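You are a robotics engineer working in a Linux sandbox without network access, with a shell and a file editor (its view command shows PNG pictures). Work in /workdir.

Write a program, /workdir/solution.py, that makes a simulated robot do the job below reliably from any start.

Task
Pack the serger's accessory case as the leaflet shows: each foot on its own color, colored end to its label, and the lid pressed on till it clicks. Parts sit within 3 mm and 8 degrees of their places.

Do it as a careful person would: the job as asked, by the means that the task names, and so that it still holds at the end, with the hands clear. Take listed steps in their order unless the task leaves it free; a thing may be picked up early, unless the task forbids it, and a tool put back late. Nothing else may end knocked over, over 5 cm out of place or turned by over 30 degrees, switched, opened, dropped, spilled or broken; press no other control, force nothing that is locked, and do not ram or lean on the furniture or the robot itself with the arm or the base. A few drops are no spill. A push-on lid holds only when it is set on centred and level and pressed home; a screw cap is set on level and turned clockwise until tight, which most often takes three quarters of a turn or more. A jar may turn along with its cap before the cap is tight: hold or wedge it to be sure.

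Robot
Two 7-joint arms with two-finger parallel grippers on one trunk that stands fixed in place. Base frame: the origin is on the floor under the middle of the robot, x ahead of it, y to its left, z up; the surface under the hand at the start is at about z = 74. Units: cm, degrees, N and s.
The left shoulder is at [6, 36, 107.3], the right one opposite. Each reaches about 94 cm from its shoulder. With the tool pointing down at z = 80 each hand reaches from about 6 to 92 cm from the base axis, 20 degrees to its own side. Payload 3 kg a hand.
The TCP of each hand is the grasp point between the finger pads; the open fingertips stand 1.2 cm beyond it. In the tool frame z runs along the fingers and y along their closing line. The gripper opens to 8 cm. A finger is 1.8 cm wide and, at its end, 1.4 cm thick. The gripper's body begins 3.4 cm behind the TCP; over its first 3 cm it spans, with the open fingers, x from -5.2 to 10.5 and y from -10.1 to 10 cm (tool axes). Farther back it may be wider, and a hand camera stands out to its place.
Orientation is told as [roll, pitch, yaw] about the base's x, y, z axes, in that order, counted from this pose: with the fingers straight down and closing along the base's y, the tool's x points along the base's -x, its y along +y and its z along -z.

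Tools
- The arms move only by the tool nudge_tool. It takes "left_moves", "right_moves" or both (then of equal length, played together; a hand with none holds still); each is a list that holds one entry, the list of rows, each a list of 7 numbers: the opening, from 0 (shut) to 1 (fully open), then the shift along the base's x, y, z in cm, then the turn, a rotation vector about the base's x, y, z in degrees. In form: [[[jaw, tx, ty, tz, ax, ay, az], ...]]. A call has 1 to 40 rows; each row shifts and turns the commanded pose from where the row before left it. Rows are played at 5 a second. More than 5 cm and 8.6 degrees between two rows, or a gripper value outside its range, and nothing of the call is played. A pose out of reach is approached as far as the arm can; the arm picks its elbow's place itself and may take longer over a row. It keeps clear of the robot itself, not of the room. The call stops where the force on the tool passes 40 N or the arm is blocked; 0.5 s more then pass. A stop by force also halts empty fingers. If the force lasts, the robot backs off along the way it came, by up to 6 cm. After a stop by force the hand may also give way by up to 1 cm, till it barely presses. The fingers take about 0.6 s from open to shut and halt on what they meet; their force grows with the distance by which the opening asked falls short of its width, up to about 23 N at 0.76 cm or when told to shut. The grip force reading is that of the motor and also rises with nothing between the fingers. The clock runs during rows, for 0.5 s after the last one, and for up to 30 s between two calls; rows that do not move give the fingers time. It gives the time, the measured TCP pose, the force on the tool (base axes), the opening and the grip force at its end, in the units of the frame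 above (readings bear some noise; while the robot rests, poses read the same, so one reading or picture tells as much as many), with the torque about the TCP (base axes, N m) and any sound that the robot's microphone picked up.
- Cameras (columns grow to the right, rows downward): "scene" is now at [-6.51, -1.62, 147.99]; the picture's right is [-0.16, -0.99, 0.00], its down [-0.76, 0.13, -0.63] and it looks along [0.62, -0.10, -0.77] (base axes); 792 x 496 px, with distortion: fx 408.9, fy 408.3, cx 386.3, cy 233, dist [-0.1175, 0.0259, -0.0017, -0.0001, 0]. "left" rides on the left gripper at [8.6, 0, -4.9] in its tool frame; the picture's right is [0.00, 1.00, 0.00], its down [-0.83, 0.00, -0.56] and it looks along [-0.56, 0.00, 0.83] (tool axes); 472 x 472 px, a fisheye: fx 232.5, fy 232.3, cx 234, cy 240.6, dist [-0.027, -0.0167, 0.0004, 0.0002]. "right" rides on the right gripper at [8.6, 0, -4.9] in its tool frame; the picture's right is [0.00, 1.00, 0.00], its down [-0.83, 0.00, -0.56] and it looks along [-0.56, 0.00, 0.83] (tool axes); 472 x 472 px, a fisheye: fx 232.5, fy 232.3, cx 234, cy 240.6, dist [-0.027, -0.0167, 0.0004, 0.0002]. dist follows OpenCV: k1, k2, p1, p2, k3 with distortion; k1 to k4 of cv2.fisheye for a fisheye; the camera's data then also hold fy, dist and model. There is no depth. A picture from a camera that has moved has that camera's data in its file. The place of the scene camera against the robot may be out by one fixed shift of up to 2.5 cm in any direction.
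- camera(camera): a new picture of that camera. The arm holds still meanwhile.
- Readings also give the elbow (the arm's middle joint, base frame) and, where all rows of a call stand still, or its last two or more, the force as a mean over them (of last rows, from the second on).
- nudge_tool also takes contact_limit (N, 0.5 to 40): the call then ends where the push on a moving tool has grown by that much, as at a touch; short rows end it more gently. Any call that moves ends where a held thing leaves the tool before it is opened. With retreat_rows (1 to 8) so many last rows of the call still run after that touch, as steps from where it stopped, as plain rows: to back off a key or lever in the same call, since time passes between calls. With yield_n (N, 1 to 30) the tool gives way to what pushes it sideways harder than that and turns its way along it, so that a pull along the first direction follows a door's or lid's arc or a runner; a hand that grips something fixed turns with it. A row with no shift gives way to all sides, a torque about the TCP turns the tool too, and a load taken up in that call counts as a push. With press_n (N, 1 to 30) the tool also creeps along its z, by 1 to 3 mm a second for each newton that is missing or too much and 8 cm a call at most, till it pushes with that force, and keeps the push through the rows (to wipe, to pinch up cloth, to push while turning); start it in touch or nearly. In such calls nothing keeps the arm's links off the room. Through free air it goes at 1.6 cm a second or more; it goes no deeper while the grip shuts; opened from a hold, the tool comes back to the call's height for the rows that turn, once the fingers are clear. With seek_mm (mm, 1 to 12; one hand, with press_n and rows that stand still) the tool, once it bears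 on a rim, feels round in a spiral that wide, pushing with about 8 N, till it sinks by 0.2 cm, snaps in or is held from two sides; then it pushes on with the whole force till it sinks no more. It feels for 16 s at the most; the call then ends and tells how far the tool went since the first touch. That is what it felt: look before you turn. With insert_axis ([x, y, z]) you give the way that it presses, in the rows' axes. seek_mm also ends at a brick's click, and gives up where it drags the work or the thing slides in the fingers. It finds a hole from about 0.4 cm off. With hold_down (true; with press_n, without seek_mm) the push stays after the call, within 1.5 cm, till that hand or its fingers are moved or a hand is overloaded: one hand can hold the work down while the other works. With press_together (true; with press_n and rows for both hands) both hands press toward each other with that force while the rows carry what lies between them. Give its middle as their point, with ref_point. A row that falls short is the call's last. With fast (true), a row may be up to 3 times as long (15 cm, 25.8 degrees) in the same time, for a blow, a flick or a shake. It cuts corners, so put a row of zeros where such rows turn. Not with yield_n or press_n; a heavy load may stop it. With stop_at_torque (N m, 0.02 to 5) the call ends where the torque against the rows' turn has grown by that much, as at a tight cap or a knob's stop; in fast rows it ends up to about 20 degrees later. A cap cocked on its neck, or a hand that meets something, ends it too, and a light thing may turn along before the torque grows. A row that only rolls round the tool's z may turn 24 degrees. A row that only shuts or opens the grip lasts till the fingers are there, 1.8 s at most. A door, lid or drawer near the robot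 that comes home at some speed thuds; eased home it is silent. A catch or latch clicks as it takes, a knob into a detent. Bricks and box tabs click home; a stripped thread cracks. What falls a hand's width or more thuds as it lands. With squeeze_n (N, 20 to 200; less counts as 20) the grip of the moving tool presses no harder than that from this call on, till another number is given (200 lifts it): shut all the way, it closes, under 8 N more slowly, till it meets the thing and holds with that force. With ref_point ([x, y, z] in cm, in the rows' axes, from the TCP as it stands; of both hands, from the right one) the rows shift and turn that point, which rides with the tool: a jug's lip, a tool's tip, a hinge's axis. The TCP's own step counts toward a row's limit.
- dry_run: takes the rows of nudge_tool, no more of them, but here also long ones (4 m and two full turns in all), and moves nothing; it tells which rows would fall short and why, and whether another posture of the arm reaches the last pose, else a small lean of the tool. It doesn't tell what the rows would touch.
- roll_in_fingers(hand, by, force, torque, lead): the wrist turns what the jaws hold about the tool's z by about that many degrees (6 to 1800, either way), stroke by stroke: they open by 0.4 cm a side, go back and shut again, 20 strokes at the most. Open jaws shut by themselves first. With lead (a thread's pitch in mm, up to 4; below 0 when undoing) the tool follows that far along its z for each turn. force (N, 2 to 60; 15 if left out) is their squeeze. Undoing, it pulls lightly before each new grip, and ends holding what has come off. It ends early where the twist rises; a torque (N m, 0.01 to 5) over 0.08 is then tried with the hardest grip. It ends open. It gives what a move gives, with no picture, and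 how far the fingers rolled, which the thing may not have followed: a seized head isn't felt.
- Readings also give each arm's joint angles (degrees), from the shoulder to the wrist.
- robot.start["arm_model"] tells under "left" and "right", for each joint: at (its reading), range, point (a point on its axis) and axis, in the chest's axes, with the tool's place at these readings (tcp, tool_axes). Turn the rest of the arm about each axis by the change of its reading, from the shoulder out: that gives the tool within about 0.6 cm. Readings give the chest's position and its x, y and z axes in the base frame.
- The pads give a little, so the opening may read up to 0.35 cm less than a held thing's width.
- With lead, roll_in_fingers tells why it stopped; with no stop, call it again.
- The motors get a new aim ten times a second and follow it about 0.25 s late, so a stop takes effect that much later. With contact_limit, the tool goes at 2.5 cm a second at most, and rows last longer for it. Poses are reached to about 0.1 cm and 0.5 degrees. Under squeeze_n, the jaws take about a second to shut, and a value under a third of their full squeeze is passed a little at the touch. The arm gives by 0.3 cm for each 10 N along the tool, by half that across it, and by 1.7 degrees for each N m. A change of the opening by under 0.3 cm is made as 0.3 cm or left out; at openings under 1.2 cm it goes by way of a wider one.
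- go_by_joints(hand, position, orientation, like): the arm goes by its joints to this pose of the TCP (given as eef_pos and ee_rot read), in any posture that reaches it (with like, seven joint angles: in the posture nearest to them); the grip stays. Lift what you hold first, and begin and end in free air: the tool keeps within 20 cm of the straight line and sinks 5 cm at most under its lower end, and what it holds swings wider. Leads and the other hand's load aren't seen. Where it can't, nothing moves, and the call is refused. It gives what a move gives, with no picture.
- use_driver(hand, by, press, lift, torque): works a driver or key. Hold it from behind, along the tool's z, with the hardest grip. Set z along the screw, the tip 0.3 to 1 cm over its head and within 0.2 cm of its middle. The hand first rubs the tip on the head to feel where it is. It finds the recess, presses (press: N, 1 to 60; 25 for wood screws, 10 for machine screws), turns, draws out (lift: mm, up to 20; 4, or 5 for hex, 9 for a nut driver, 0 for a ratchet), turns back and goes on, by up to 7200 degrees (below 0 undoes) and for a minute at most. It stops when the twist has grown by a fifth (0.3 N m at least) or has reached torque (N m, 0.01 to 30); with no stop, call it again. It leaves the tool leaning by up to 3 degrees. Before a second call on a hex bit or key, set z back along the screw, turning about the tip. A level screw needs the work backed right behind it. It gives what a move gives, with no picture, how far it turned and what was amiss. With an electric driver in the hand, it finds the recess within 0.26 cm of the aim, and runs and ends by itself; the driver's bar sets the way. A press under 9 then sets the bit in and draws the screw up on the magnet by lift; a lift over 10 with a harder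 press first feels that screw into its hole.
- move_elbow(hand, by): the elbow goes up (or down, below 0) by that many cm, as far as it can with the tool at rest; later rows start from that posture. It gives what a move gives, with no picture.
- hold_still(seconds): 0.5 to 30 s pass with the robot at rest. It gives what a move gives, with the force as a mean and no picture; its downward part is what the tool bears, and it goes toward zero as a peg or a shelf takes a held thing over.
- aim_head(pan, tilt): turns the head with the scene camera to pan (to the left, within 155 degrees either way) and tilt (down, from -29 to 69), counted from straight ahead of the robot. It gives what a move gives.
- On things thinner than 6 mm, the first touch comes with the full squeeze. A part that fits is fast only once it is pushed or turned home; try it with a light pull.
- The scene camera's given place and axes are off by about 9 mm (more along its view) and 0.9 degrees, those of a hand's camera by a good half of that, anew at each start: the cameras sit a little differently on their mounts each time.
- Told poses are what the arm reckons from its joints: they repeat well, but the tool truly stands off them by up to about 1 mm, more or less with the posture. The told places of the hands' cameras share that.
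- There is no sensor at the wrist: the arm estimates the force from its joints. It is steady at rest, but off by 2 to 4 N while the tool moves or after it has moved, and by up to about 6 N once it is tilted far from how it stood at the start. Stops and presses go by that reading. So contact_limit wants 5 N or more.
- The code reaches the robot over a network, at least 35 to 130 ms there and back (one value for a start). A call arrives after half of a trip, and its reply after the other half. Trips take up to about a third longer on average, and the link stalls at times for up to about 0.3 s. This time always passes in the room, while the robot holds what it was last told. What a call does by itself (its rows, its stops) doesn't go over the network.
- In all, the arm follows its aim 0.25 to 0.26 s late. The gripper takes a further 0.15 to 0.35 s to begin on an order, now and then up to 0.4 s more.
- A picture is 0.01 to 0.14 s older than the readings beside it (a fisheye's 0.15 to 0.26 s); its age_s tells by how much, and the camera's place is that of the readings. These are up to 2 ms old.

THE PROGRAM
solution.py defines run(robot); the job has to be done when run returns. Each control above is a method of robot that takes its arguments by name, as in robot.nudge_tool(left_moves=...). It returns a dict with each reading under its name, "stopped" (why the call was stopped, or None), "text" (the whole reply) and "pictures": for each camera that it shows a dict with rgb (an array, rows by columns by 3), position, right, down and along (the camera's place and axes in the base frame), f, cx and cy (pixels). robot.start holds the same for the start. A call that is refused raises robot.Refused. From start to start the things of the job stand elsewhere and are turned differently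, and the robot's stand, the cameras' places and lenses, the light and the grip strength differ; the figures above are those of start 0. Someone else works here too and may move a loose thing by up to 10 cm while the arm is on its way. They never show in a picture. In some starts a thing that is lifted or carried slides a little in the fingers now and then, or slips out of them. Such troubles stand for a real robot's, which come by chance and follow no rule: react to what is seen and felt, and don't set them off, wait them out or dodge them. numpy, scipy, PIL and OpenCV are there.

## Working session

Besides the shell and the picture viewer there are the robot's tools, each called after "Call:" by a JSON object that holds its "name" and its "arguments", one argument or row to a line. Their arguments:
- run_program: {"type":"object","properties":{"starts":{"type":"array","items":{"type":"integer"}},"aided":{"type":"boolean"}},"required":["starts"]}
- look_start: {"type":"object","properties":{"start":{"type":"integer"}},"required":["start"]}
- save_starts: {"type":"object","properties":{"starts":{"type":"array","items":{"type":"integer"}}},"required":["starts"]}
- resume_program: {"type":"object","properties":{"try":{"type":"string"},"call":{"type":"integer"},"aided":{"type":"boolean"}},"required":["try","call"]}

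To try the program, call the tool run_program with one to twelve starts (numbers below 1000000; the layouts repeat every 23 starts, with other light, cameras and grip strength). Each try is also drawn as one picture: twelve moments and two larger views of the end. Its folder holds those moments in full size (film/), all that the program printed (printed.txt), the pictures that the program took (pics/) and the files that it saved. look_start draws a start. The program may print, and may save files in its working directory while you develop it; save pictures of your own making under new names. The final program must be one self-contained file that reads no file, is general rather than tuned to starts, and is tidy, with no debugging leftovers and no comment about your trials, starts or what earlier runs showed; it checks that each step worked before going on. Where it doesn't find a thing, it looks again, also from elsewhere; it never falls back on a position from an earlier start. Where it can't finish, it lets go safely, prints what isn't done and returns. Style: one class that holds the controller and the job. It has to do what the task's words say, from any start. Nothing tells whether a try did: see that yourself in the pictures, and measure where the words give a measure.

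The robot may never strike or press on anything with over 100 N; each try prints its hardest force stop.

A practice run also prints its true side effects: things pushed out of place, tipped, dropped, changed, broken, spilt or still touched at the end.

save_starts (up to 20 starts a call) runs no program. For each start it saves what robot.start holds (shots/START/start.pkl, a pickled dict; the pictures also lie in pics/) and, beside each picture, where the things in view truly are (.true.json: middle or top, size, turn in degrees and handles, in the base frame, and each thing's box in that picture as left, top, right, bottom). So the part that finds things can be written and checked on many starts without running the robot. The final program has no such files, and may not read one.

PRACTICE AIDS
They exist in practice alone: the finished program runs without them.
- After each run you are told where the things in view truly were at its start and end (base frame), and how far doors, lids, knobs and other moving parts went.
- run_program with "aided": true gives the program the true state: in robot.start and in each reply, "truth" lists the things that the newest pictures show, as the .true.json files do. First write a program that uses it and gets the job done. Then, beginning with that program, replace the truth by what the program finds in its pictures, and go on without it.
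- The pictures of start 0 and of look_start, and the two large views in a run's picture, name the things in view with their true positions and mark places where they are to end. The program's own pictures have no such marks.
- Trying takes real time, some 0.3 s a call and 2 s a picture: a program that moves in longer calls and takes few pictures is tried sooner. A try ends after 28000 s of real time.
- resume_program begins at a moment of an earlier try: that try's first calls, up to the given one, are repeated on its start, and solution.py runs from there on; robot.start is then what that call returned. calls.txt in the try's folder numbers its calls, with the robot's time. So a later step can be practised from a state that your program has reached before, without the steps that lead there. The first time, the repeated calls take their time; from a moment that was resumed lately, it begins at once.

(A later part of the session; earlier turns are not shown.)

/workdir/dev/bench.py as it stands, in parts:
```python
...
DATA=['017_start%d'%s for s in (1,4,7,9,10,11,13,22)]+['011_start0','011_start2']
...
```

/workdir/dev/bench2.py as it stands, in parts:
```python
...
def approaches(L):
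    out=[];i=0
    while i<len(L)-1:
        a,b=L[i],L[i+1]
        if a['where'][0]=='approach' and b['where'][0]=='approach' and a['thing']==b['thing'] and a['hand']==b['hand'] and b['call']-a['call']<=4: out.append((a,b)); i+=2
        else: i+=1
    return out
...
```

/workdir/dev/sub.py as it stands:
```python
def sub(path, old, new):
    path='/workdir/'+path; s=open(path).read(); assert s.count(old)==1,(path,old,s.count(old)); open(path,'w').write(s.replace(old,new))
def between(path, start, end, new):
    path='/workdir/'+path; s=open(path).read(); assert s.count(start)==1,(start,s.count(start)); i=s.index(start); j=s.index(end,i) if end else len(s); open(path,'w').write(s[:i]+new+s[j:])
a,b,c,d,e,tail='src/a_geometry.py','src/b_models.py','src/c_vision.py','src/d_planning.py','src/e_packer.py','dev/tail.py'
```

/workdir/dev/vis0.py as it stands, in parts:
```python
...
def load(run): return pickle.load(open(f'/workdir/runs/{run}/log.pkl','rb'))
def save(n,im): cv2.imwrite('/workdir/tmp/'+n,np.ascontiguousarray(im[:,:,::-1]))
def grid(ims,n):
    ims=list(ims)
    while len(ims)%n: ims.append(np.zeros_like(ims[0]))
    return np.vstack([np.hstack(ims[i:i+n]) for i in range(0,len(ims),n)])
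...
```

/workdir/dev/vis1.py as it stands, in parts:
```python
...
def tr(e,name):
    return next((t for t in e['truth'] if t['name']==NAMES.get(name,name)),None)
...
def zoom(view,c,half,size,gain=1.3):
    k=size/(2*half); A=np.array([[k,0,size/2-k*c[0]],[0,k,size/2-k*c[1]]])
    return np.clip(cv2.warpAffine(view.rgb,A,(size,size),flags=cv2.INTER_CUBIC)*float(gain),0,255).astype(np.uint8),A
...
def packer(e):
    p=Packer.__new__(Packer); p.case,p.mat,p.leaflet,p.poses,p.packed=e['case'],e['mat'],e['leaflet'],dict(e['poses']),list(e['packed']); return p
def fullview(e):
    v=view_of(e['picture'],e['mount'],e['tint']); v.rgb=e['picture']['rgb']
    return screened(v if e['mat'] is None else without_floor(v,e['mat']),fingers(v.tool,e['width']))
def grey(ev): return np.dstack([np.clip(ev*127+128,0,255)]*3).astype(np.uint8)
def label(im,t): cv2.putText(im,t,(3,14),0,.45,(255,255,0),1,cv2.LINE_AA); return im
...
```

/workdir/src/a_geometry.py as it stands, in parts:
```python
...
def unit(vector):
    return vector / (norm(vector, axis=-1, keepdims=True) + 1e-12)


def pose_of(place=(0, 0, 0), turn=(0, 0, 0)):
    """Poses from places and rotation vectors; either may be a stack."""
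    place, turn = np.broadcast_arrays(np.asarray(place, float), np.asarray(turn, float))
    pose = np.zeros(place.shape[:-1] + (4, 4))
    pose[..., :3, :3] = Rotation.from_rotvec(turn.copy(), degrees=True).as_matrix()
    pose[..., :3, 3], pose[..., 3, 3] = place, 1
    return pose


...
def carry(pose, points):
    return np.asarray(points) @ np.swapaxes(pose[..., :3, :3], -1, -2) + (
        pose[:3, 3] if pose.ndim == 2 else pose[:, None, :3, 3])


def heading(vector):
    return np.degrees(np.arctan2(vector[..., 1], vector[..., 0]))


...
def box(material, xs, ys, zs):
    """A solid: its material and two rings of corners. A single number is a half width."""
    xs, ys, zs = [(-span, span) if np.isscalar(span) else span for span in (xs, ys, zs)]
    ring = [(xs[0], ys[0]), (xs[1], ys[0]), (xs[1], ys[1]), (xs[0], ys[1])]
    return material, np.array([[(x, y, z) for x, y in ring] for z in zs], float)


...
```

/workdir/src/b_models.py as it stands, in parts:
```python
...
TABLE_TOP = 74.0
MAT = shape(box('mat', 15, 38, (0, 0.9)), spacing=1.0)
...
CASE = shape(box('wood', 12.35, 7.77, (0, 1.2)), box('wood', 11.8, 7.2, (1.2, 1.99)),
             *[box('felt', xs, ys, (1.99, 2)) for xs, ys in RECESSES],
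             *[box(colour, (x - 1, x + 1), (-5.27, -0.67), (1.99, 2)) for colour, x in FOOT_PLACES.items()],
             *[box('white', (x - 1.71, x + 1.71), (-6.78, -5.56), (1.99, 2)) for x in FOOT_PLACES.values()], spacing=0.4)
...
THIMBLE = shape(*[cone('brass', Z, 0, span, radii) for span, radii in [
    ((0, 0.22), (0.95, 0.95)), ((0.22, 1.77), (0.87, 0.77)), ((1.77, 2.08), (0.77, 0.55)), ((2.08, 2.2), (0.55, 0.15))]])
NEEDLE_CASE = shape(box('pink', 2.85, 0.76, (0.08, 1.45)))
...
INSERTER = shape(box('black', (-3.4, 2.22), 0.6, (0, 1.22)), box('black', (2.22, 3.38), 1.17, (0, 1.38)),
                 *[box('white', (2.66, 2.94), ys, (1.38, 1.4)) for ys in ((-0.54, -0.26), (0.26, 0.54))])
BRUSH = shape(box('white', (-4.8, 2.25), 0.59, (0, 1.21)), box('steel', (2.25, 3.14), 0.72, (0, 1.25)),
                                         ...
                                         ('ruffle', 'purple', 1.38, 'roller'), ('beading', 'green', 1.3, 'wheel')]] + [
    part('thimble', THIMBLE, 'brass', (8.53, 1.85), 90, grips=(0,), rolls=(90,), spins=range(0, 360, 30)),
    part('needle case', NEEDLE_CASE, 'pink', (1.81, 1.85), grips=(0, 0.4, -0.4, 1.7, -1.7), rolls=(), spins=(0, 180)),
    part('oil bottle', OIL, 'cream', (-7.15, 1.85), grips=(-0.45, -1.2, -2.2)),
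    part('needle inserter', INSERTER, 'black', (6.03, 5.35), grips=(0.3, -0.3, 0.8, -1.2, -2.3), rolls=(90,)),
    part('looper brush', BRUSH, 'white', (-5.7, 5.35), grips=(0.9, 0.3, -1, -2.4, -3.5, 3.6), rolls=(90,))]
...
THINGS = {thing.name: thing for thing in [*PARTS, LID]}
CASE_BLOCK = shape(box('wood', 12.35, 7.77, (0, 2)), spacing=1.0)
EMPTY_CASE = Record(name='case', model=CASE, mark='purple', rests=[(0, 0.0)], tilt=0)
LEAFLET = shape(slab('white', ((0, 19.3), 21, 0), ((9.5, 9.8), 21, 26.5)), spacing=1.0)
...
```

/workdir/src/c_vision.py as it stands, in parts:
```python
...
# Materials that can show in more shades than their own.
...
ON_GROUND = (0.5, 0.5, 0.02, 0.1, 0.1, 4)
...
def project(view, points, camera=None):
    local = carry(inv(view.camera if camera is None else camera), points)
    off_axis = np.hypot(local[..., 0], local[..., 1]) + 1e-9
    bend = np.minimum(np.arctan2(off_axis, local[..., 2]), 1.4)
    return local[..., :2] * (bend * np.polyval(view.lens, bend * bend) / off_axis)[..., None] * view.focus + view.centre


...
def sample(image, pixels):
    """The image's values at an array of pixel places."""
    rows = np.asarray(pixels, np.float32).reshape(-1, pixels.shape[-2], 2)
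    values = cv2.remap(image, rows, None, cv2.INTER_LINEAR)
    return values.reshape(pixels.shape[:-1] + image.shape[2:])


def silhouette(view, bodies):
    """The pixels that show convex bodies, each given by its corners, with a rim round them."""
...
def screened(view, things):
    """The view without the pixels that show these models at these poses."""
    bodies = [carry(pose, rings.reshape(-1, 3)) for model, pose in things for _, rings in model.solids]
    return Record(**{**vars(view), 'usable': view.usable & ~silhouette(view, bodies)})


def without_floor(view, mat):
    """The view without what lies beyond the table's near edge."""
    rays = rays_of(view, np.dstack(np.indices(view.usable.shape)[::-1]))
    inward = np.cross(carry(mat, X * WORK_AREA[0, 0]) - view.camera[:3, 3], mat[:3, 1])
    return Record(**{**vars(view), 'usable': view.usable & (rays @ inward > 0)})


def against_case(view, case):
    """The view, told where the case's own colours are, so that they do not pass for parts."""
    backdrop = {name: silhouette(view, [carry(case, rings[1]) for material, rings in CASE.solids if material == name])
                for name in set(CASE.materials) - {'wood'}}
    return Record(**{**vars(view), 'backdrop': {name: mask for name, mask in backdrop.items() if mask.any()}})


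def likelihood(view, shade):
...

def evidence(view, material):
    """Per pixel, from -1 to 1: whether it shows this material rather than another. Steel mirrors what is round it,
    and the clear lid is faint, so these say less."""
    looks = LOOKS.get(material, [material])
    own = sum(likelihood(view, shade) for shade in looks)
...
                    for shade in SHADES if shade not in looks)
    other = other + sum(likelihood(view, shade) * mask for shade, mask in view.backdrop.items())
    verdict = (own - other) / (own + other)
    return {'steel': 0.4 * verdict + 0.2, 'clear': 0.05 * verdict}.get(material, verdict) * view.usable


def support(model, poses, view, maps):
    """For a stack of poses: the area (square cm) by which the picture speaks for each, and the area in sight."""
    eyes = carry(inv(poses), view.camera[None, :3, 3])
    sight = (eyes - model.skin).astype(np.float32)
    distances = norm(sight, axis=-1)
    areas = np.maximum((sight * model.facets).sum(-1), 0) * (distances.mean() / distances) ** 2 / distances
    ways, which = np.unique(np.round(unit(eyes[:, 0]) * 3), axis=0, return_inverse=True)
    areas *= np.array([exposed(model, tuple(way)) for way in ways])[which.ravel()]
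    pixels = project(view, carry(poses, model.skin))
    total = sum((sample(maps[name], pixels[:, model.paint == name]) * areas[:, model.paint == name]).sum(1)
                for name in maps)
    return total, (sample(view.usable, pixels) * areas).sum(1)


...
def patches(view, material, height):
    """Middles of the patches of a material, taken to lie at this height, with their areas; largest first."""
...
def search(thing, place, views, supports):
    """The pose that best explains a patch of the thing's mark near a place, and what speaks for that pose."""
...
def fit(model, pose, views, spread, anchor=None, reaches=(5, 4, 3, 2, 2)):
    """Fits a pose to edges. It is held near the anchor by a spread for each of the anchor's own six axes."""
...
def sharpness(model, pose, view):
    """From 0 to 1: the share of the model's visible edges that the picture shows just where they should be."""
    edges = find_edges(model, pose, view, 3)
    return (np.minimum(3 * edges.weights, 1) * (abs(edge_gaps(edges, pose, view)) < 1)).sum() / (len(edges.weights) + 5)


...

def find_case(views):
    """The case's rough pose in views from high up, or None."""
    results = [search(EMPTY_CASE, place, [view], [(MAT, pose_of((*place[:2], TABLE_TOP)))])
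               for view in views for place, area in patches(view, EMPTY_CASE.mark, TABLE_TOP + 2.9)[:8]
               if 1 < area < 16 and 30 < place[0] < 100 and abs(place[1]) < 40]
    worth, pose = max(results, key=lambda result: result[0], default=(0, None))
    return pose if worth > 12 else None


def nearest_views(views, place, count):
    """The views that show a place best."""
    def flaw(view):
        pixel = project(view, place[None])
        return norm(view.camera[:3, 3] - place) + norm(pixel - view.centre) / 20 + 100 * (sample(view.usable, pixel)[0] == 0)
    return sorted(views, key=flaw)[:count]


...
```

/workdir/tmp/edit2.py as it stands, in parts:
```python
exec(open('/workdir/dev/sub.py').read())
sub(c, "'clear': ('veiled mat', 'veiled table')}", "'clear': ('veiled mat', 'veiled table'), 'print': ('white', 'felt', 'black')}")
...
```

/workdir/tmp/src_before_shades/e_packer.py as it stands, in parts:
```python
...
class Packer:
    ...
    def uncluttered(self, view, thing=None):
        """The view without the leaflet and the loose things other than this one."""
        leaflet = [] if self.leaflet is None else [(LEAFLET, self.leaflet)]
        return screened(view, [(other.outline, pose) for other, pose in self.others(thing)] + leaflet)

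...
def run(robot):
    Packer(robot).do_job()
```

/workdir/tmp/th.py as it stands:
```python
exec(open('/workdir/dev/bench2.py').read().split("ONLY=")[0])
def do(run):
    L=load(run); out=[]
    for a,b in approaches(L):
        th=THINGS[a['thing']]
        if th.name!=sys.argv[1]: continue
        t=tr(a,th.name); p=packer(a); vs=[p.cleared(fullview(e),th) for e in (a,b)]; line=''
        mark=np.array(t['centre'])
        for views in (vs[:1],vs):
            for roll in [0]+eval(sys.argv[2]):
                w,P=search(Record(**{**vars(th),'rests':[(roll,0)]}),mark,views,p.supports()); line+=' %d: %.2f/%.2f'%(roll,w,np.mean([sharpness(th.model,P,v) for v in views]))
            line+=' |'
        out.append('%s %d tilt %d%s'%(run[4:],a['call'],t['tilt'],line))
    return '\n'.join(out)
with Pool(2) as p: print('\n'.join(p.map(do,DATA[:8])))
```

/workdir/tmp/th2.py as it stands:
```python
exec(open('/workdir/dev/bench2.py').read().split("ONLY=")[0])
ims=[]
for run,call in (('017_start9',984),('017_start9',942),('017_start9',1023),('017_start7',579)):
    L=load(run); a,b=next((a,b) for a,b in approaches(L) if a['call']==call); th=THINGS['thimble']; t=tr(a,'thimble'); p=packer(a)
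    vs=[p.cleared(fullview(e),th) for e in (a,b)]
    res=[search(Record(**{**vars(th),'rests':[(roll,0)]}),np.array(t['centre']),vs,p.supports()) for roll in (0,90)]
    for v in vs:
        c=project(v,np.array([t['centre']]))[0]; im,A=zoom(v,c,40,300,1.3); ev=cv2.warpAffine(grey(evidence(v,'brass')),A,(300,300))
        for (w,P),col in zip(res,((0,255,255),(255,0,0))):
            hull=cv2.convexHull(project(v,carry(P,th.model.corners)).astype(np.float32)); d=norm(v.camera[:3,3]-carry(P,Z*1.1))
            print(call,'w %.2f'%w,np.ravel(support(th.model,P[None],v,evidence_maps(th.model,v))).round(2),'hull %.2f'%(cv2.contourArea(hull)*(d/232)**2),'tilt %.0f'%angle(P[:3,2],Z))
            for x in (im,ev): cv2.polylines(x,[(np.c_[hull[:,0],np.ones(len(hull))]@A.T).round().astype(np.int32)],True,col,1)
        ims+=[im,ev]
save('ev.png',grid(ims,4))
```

View /workdir/tmp/ev.png

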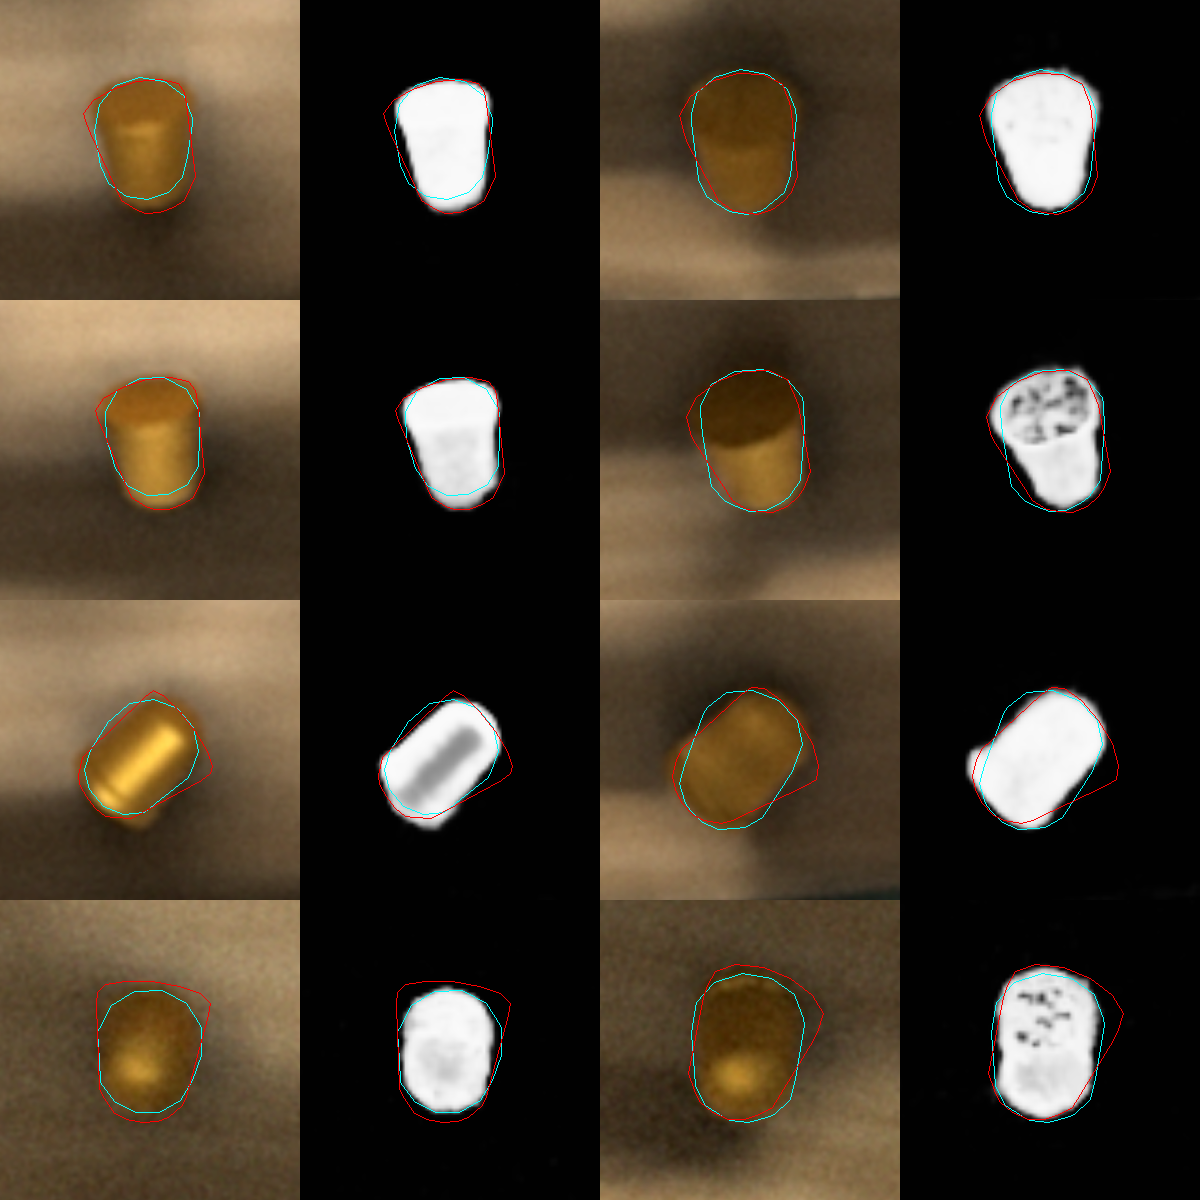

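```bash
cd /workdir && cat > tmp/th3.py <<'EOF'
exec(open('/workdir/dev/bench2.py').read().split("ONLY=")[0])
L=load('017_start9'); ims=[]
C=[]
for e in L:
    t=tr(e,'thimble')
    if t and t['tilt']==96 and e['held'] is None:
        v=fullview(e); c=np.array(t['centre']); d=c-v.camera[:3,3]; ax=pose_of(turn=Z*(t['yaw']+90))[:3,0]
        if norm(d)<27 and sample(v.usable,project(v,c[None]))[0]: C.append((norm(d),abs(unit(d)@ax),abs(unit(d)@pose_of(turn=Z*t['yaw'])[:3,0]),e,v,t))
for n,a1,a2,e,v,t in sorted(C,key=lambda x:x[0]+30*min(x[1],x[2]))[:8]:
    c=np.array(t['centre']); d=unit(c-v.camera[:3,3]); ax=pose_of(turn=Z*t['yaw'])[:3,0]; u=unit(ax-d*(ax@d)); w=np.cross(d,u)
    g=(np.indices((360,360))[::-1].transpose(1,2,0)-180)/100
    im=sample(v.rgb,project(v,(c+g[...,:1]*u+g[...,1:]*w).reshape(-1,3)).reshape(360,360,2)); im=np.clip(im*1.5,0,255).astype(np.uint8)
    for k in range(30,360,50): im[k,::4]=255; im[::4,k]=255
    ims.append(label(im,'%d d%.0f %.2f %.2f'%(e['call'],n,a1,a2)))
save('ev.png',grid(ims,4))
EOF
OMP_NUM_THREADS=1 python3 tmp/th3.py
```

```text
(no output)
```

View /workdir/tmp/ev.png

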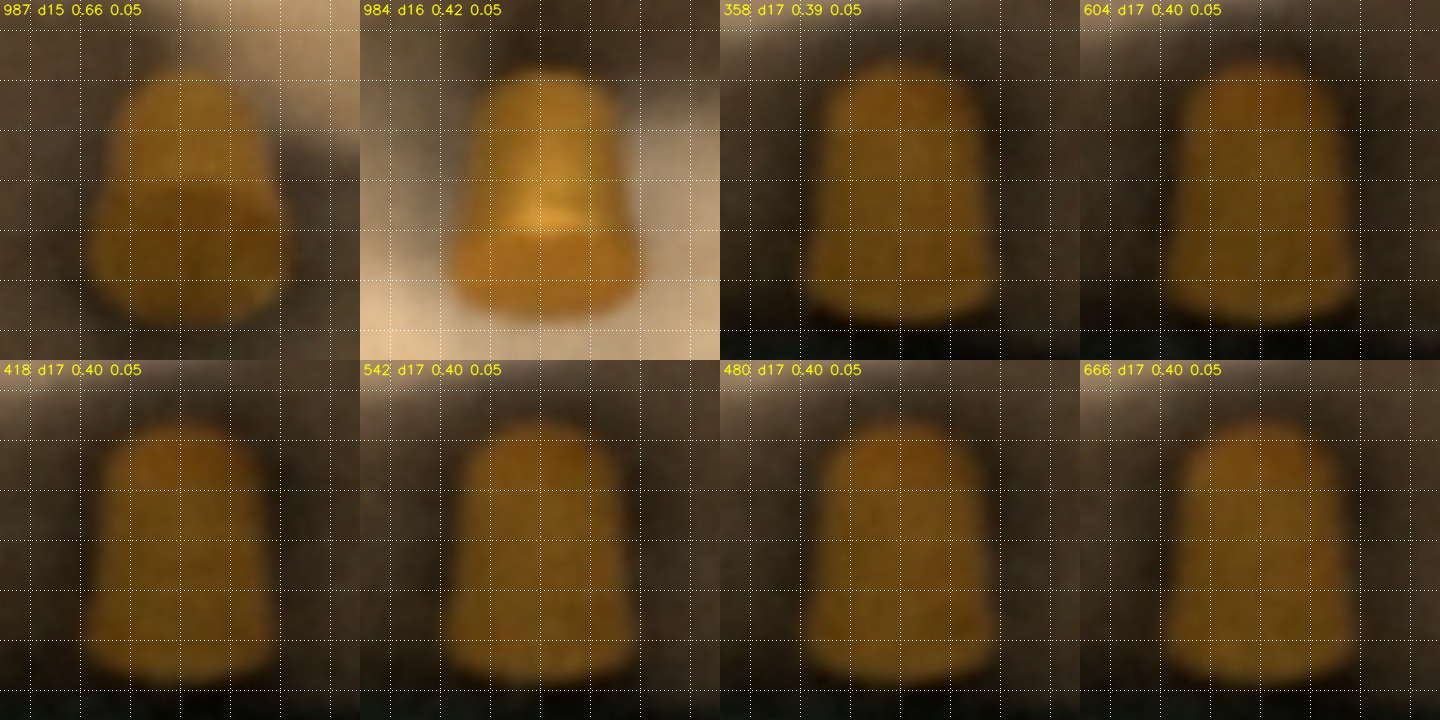

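```bash
cd /workdir && cat > tmp/edit3.py <<'EOF'
exec(open('/workdir/dev/sub.py').read())
sub(b, "((0, 0.22), (0.95, 0.95)), ((0.22, 1.77), (0.87, 0.77)), ((1.77, 2.08), (0.77, 0.55)), ((2.08, 2.2), (0.55, 0.15))]])",
       "((0, 0.3), (0.98, 0.86)), ((0.3, 1.77), (0.86, 0.75)), ((1.77, 2.08), (0.75, 0.53)), ((2.08, 2.2), (0.53, 0.15))]])")
sub(b, "grips=(0,), rolls=(90,), spins=range", "grips=(0,), rolls=(96,), spins=range")
EOF
python3 tmp/edit3.py; OMP_NUM_THREADS=1 python3 tmp/th2.py | head -8; OMP_NUM_THREADS=1 python3 tmp/th.py thimble "[96]"
```

```text
984 w 2.94 [2.9  3.47] hull 3.24 tilt 2
984 w 2.46 [2.63 3.73] hull 3.90 tilt 91
984 w 2.94 [3.04 3.82] hull 3.67 tilt 2
984 w 2.46 [2.37 3.77] hull 3.95 tilt 91
942 w 2.23 [2.68 3.47] hull 3.25 tilt 4
942 w 1.83 [2.23 3.71] hull 3.86 tilt 88
942 w 2.23 [1.9 3.8] hull 3.63 tilt 4
942 w 1.83 [1.51 3.78] hull 3.96 tilt 88
start1 674 tilt 0 0: 1.59/0.72 96: 0.76/0.13 | 0: 2.00/0.64 96: 1.27/0.23 |
start4 233 tilt 0 0: 2.01/0.60 96: 1.23/0.27 | 0: 2.15/0.59 96: 1.20/0.31 |
start4 250 tilt 0 0: 2.45/0.68 96: 1.67/0.35 | 0: 2.67/0.58 96: 1.93/0.32 |
start4 262 tilt 0 0: 1.99/0.58 96: 1.01/0.31 | 0: 2.25/0.65 96: 1.31/0.46 |
start4 272 tilt 0 0: 2.39/0.65 96: 1.66/0.47 | 0: 2.67/0.66 96: 1.82/0.29 |
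start4 288 tilt 0 0: 2.29/0.62 96: 1.51/0.26 | 0: 2.41/0.55 96: 1.60/0.35 |
start7 579 tilt 0 0: 2.24/0.34 96: 1.47/0.53 | 0: 2.33/0.49 96: 1.52/0.38 |
start9 900 tilt 96 0: 2.42/0.68 96: 2.09/0.56 | 0: 1.79/0.46 96: 1.74/0.40 |
start9 926 tilt 79 0: 2.77/0.31 96: 2.56/0.38 | 0: 2.02/0.28 96: 2.46/0.28 |
start9 942 tilt 96 0: 2.77/0.26 96: 2.27/0.21 | 0: 2.23/0.45 96: 1.93/0.28 |
start9 968 tilt 76 0: 3.10/0.38 96: 3.08/0.39 | 0: 2.21/0.23 96: 2.52/0.51 |
start9 984 tilt 96 0: 2.94/0.54 96: 2.62/0.25 | 0: 2.94/0.57 96: 2.52/0.33 |
start9 1007 tilt 76 0: 2.37/0.43 96: 1.70/0.32 | 0: 1.90/0.31 96: 1.92/0.35 |
start9 1023 tilt 96 0: 1.87/0.28 96: 2.33/0.32 | 0: 2.07/0.36 96: 2.65/0.64 |
start10 783 tilt 0 0: 2.29/0.67 96: 1.52/0.37 | 0: 2.28/0.59 96: 1.44/0.31 |
start11 583 tilt 0 0: 1.99/0.55 96: 1.18/0.33 | 0: 1.72/0.39 96: 1.03/0.34 |
start13 407 tilt 0 0: 1.75/0.75 96: 1.01/0.17 | 0: 2.00/0.66 96: 1.27/0.26 |
start22 387 tilt 0 0: 2.08/0.62 96: 1.62/0.45 | 0: 2.21/0.52 96: 1.40/0.23 |
```

```bash
cd /workdir && cat > tmp/edit4.py <<'EOF'
exec(open('/workdir/dev/sub.py').read())
sub(a, "def pose_of(", '''def altered(record, **changes):
    return Record(**{**vars(record), **changes})


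def pose_of(''')
sub(c, "Record(**{**vars(view), 'usable': view.usable & ~silhouette(view, bodies)})", "altered(view, usable=view.usable & ~silhouette(view, bodies))")
sub(c, "Record(**{**vars(view), 'usable': view.usable & (rays @ inward > 0)})", "altered(view, usable=view.usable & (rays @ inward > 0))")
sub(c, "Record(**{**vars(view), 'backdrop': {name: mask for name, mask in backdrop.items() if mask.any()}})", "altered(view, backdrop={name: mask for name, mask in backdrop.items() if mask.any()})")
between(c, "def evidence(", "def support(", '''def evidence(view, material):
    """Per pixel, from -1 to 1: whether it shows this material rather than another. Blur eats into the rims of
    things, so they are widened. Steel mirrors what is round it, the lid is faint, and the dots are small but telling."""
    looks = LOOKS.get(material, [material])
    own = sum(likelihood(view, shade) for shade in looks)
    other = 1 + sum(likelihood(view, shade) * (1 if shade in ('table', 'mat', 'wood') else 0.08)
                    for shade in SHADES if shade not in looks)
    other = other + sum(likelihood(view, shade) * mask for shade, mask in view.backdrop.items())
    verdict = cv2.dilate((own - other) / (own + other), cv2.getStructuringElement(cv2.MORPH_CROSS, (3, 3)))
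    return {'steel': 0.4 * verdict + 0.1, 'clear': 0.05 * verdict, 'dot': 5 * verdict}.get(material, verdict) * view.usable


''')
sub(c, "LOOKS = {'knob': ('wood', 'table'), 'clear': ('veiled mat', 'veiled table'), 'print': ('white', 'felt', 'black')}",
       "LOOKS = {'knob': ('wood', 'table'), 'clear': ('veiled mat', 'veiled table'), 'print': ('white', 'felt', 'black'),\n         'dot': ('white', 'steel', 'felt')}")
sub(b, "*[box('white', (2.66, 2.94), ys", "*[box('dot', (2.66, 2.94), ys")
sub(b, "grips=(0.3, -0.3, 0.8, -1.2, -2.3), rolls=(90,))", "grips=(0.3, -0.3, 0.8, -1.2, -2.3))")
between(c, "def find_case(", "def nearest_views(", '''def find_case(views):
    """The case's rough pose, from the colours of its pockets, or None."""
    results = [search(altered(EMPTY_CASE, mark=colour), place, [view], [(MAT, pose_of((*place[:2], TABLE_TOP)))])
               for view in views for colour in ('purple', 'blue', 'red')
               for place, area in patches(view, colour, TABLE_TOP + 2.9)[:4]
               if 1 < area < 20 and 30 < place[0] < 100 and abs(place[1]) < 40]
    worth, pose = max(results, key=lambda result: result[0], default=(0, None))
    print('case worths', np.sort([r[0] for r in results])[::-1].round())
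    return pose if worth > 12 else None


''')
sub(b, "model=CASE, mark='purple', rests", "model=CASE, rests")
EOF
python3 tmp/edit4.py; cat > tmp/cs.py <<'EOF'
exec(open('/workdir/dev/bench.py').read().split("def do(")[0])
import io,contextlib
def do(run):
    L=load(run); out=[]
    G=[[e for e in L if e['where'][0]=='get_bearings'][:2]]+[[e] for e in L if e['where'][0] in('find_case_again','inspect')][::2][-4:]
    for g in G:
        t=next((tr(e,'case') for e in g if tr(e,'case')),None); vs=[fullview(e) for e in g]; f=io.StringIO(); t0=time.time()
        with contextlib.redirect_stdout(f): P=find_case(vs)
        s='None'
        if P is not None and t:
            s='err %s %.1f'%((P[:2,3]-t['centre'][:2]).round(1),(heading(P[:3,0])-t['yaw']+180)%360-180)
            if len(g)==1:
                v=packer(g[0]).uncluttered(vs[0]); P=fit(CASE,P,[v],ON_GROUND,reaches=(9,6,4,3,2)); s+=' -> %s %.1f sharp %.2f'%((P[:2,3]-t['centre'][:2]).round(1),(heading(P[:3,0])-t['yaw']+180)%360-180,sharpness(CASE,P,v))
        out.append('%s %d %s n%d %s %s (%.0fs)'%(run[4:],g[0]['call'],g[0]['where'][0][:6],len(g[0]['packed']),f.getvalue().strip()[12:],s,time.time()-t0))
    return '\n'.join(out)
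with Pool(2) as p: print('\n'.join(p.map(do,DATA)))
EOF
export OMP_NUM_THREADS=1; python3 tmp/cs.py;  python3 tmp/th.py thimble "[96]" | cut -d'|' -f1,2;  python3 tmp/th.py "needle inserter" "[180,90,-90]" | sed 's/\/0\.[0-9]*//g'
```

```text
start1 2 get_be n0 [ 227.  227.  226.  193.  193.  -41.  -94. -109. -110. -114. -115. -121. -134.] err [-1.   0.1] -0.1 (13s)
start1 841 find_c n6 [  99.   99.   99. -151. -159.] err [-0.  -0.1] -0.5 -> [-0.  -0.1] -0.4 sharp 0.71 (4s)
start1 868 find_c n6 [ 101.  101.  101. -131. -144.] err [-0.  -0.2] 0.1 -> [-0.1 -0.2] 0.2 sharp 0.71 (5s)
start1 895 find_c n6 [ 101.  101.  101. -124. -161.] err [ 0.  -0.2] -0.3 -> [ 0.  -0.1] -0.4 sharp 0.72 (5s)
start1 998 inspec n7 [ 52.  51.  51.  -6. -39. -82.] err [-0.  -0.3] 0.4 -> [-0.  -0.2] 0.1 sharp 0.72 (6s)
start4 2 get_be n0 [ 144.  144.  144.  141.  141.  141.  -21.  -22.  -45.  -73.  -74. -113. -124. -147. -188.] err [-0.2 -1.2] 0.5 (15s)
start4 630 find_c n8 [  61.   61.   60. -170. -181.] err [ 0.2 -0. ] -0.7 -> [ 0.1 -0. ] -0.6 sharp 0.87 (5s)
start4 657 find_c n8 [  68.   68.   68. -157. -159.] err [ 0.1 -0.1] -1.1 -> [ 0.1 -0.1] -0.6 sharp 0.82 (5s)
start4 684 find_c n8 [  54.   54.   54. -119. -187.] err [0.1 0. ] -0.8 -> [0.1 0.1] -0.6 sharp 0.87 (5s)
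start4 790 inspec n9 [   8.    8.  -89.  -94. -147.] None (5s)
start7 2 get_be n0 [ 182.  182.  182.  154.  153.  153.   -2.   -2.   -6.  -36.  -69.  -90. -195. -206. -231.] err [ 0.9 -0.4] 0.1 (15s)
start7 764 find_c n6 [ 110.  110.  110. -133. -136. -146. -164.] err [ 0.1 -0.2] -0.1 -> [ 0.  -0.2] 0.2 sharp 0.76 (7s)
start7 814 find_c n6 [ 115.  115.  115. -136. -137.] err [ 0.  -0.2] 0.1 -> [ 0.  -0.1] 0.2 sharp 0.79 (5s)
start7 841 find_c n6 [ 147.  147.  147.  -50.  -92. -121.] err [ 0.2 -0. ] 0.3 -> [0.1 0. ] 0.3 sharp 0.84 (6s)
start7 891 inspec n7 [ 84.  83.   0. -48. -73.] err [ 0.1 -0.2] 0.1 -> [ 0.  -0.1] 0.3 sharp 0.80 (5s)
start9 2 get_be n0 [ 190.  189.  189.  170.  170.  170.  -37. -110. -165. -192. -193. -258.] err [-0.2 -1. ] -0.7 (12s)
start9 849 find_c n3 [ 203.  203.  203. -118.] err [ 0.  -0.1] -0.0 -> [-0.  -0.1] 0.1 sharp 0.83 (4s)
start9 1122 find_c n5 [ 172.  172.  172.  172.  -93. -132.] err [ 0.  -0.1] 0.2 -> [-0. -0.] 0.2 sharp 0.85 (6s)
start9 1172 find_c n5 [ 144.  144.  144.  -87. -135.] err [ 0.  -0.1] 0.1 -> [ 0. -0.] 0.3 sharp 0.81 (5s)
start9 1327 inspec n7 [139. 138. 138. -48. -62.] err [ 0.1 -0.1] 0.0 -> [-0. -0.] 0.2 sharp 0.85 (6s)
start10 2 get_be n0 [ 187.  187.  187.  168.  168.  168.  -11.  -18.  -66.  -75.  -87. -122. -160.] err [-0.2  0.2] -0.1 (14s)
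start10 657 find_c n2 [ 210.  210.  210. -171.] err [-0.1 -0.1] -0.2 -> [-0.1 -0.1] -0.1 sharp 0.89 (4s)
start10 707 find_c n2 [ 212.  211.  211.  -78. -175.] err [-0.1 -0.1] -0.2 -> [-0.1 -0. ] -0.1 sharp 0.90 (5s)
start10 757 find_c n2 [ 216.  216.  216. -173.] err [-0.  -0.1] -0.2 -> [-0.  -0.1] -0.0 sharp 0.89 (4s)
start10 937 inspec n7 [  37.  -46.  -69.  -73. -123.] err [-0.1 -0. ] -0.1 -> [-0.1 -0.1] -0.4 sharp 0.81 (5s)
start11 2 get_be n0 [ 158.  158.  158.  124.  124.  124.  -24. -102. -137. -176. -178. -273. -290.] err [ 0.1 -0.5] -0.2 (13s)
start11 740 find_c n6 [  84.   84.   84.  -95.  -99. -100. -175. -188.] err [ 0.  -0.3] -0.1 -> [-0.1 -0.1] 0.0 sharp 0.81 (8s)
start11 790 find_c n6 [  86.   86.   86.  -51.  -72.  -95. -160. -171.] err [-0.  -0.2] 0.1 -> [-0.  -0.1] 0.0 sharp 0.82 (8s)
start11 817 find_c n6 [ 114.  114.  113.  113. -107. -147.] err [ 0.1 -0. ] -0.8 -> [0.1 0. ] -0.8 sharp 0.76 (6s)
start11 892 inspec n7 [  19.   19.  -76.  -80. -101. -117.] err [-0.  -0.1] 0.7 -> [-0.  -0.1] -0.0 sharp 0.76 (6s)
start13 2 get_be n0 [ 195.  195.  195.  185.  185.  184.  -13.  -15.  -76. -169.] err [ 0.2 -0. ] 0.3 (10s)
start13 304 find_c n3 [212. 212. 212.] err [ 0.1 -0. ] -0.0 -> [0. 0.] -0.1 sharp 0.88 (3s)
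start13 556 find_c n8 [  89.   88.   88.  -99. -154.] err [ 0.  -0.1] -0.3 -> [0. 0.] -0.1 sharp 0.72 (5s)
start13 583 find_c n8 [ 143.  143.  143. -129. -142.] err [ 0.3 -0.2] -0.3 -> [ 0.2 -0.1] -0.5 sharp 0.83 (5s)
start13 684 inspec n9 [ 94.  94.  93. -97. -98.] err [ 0.1 -0.1] -0.4 -> [ 0. -0.] -0.1 sharp 0.87 (5s)
start22 2 get_be n0 [ 230.  230.  230.  155.  155.  155.  -37.  -62.  -70.  -89. -137. -166.] err [ 0.2 -0.5] -0.4 (12s)
start22 552 find_c n8 [ 112.  112.  112. -104. -143.] err [ 0.1 -0.1] 0.8 -> [-0.  -0.1] 0.5 sharp 0.80 (5s)
start22 579 find_c n8 [ 109.  109.  109. -126. -144.] err [-0. -0.] 0.5 -> [-0.1 -0.1] 0.2 sharp 0.84 (5s)
start22 606 find_c n8 [ 109.  109.  109. -106. -147.] err [ 0.1 -0.2] 0.9 -> [-0.  -0.1] 0.5 sharp 0.79 (5s)
start22 671 inspec n9 [  -3.   -3.  -86. -102.] None (4s)
start0 2 get_be n0 [ 224.  224.  224.  199.  199.  199.   -2.  -28.  -35.  -49.  -87.  -98. -160. -170. -201. -208.] err [ 0.  -0.1] -0.3 (14s)
start2 2 get_be n0 [ 186.  186.  186.  161.  161.  161.    0.   -5. -112. -136. -174.] err [-0.3 -0.6] -0.4 (10s)
start2 644 find_c n9 [ 129.  129.  128. -129. -132.] err [-0.2  0.1] -0.5 -> [-0.3  0.1] -0.8 sharp 0.84 (5s)
start1 674 tilt 0 0: 2.02/0.59 96: 1.31/0.15 | 0: 2.46/0.69 96: 1.88/0.23 
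start4 233 tilt 0 0: 2.54/0.66 96: 1.81/0.34 | 0: 2.70/0.61 96: 1.77/0.35 
start4 250 tilt 0 0: 2.89/0.65 96: 2.15/0.38 | 0: 3.10/0.57 96: 2.55/0.29 
start4 262 tilt 0 0: 2.52/0.66 96: 1.73/0.20 | 0: 2.75/0.64 96: 2.06/0.35 
start4 272 tilt 0 0: 2.83/0.69 96: 2.29/0.38 | 0: 3.05/0.71 96: 2.41/0.26 
start4 288 tilt 0 0: 2.78/0.74 96: 2.00/0.23 | 0: 2.98/0.61 96: 2.25/0.42 
start7 579 tilt 0 0: 2.76/0.60 96: 2.04/0.30 | 0: 2.91/0.49 96: 2.30/0.42 
start9 900 tilt 96 0: 2.81/0.61 96: 2.60/0.64 | 0: 2.22/0.40 96: 2.34/0.55 
start9 926 tilt 79 0: 3.02/0.29 96: 3.15/0.47 | 0: 2.38/0.36 96: 2.91/0.43 
start9 942 tilt 96 0: 3.07/0.27 96: 2.97/0.42 | 0: 2.78/0.43 96: 2.65/0.56 
start9 968 tilt 76 0: 3.28/0.45 96: 3.46/0.58 | 0: 2.51/0.31 96: 3.01/0.57 
start9 984 tilt 96 0: 3.24/0.70 96: 3.23/0.36 | 0: 3.29/0.58 96: 3.16/0.55 
start9 1007 tilt 76 0: 2.97/0.41 96: 2.13/0.39 | 0: 2.29/0.27 96: 2.56/0.27 
start9 1023 tilt 96 0: 2.33/0.32 96: 2.93/0.48 | 0: 2.55/0.45 96: 3.19/0.69 
start10 783 tilt 0 0: 2.71/0.61 96: 2.11/0.30 | 0: 2.76/0.61 96: 2.16/0.31 
start11 583 tilt 0 0: 2.53/0.54 96: 1.76/0.18 | 0: 2.37/0.44 96: 1.77/0.40 
start13 407 tilt 0 0: 2.19/0.71 96: 1.57/0.09 | 0: 2.50/0.66 96: 1.89/0.21 
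start22 387 tilt 0 0: 2.66/0.47 96: 2.19/0.42 | 0: 2.67/0.53 96: 2.13/0.21 
start1 743 tilt 0 0: 9.73 180: 8.58 90: 8.19 -90: 8.53 | 0: 8.58 180: 8.15 90: 7.25 -90: 7.40 |
start1 758 tilt 0 0: 9.90 180: 9.31 90: 8.71 -90: 8.48 | 0: 9.78 180: 9.24 90: 8.31 -90: 8.32 |


start9 1198 tilt 0 0: 9.37 180: 9.18 90: 7.53 -90: 7.62 | 0: 8.65 180: 8.46 90: 6.98 -90: 6.99 |
start10 871 tilt 0 0: 7.71 180: 7.02 90: 5.72 -90: 6.24 | 0: 6.95 180: 6.44 90: 5.20 -90: 5.54 |
start11 684 tilt 0 0: 9.38 180: 8.74 90: 7.29 -90: 7.68 | 0: 8.53 180: 7.96 90: 6.46 -90: 6.69 |
start13 512 tilt 0 0: 9.63 180: 9.59 90: 8.06 -90: 8.66 | 0: 9.04 180: 9.27 90: 8.08 -90: 8.39 |
start13 529 tilt 180 0: 10.24 180: 10.30 90: 9.67 -90: 10.10 | 0: 9.88 180: 10.02 90: 8.33 -90: 9.64 |
start22 456 tilt 9 0: 9.95 180: 8.82 90: 8.66 -90: 8.30 | 0: 8.88 180: 8.40 90: 7.54 -90: 7.50 |
start22 471 tilt 0 0: 9.62 180: 9.28 90: 7.98 -90: 8.34 | 0: 9.41 180: 8.96 90: 7.34 -90: 8.02 |
```

```bash
cd /workdir && sed -i "/print('case worths'/d" src/c_vision.py && cat > tmp/dots.py <<'EOF'
exec(open('/workdir/dev/bench2.py').read().split("ONLY=")[0])
ims=[]
for run in DATA:
    L=load(run)
    for a,b in approaches(L):
        th=THINGS[a['thing']]
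        if 'inserter' not in th.name: continue
        for e in (a,b):
            t=tr(e,th.name)
            if not t: continue
            v=fullview(e); P=pose_of(t['centre'],Z*t['yaw']); c=project(v,carry(P,[(2.8,0,.7)]))[0]
            im,A=zoom(v,c,25,125,2.5); hat=cv2.morphologyEx(v.colour[...,2],cv2.MORPH_TOPHAT,np.ones((9,9)))
            ims+=[label(im,'%s %d t%d'%(run[9:],e['call'],t['tilt'])),cv2.warpAffine(grey(np.clip(hat/.35-1,-1,1)),A,(125,125))]
save('ev.png',grid(ims,12))
EOF
OMP_NUM_THREADS=1 python3 tmp/dots.py
```

```text
(no output)
```

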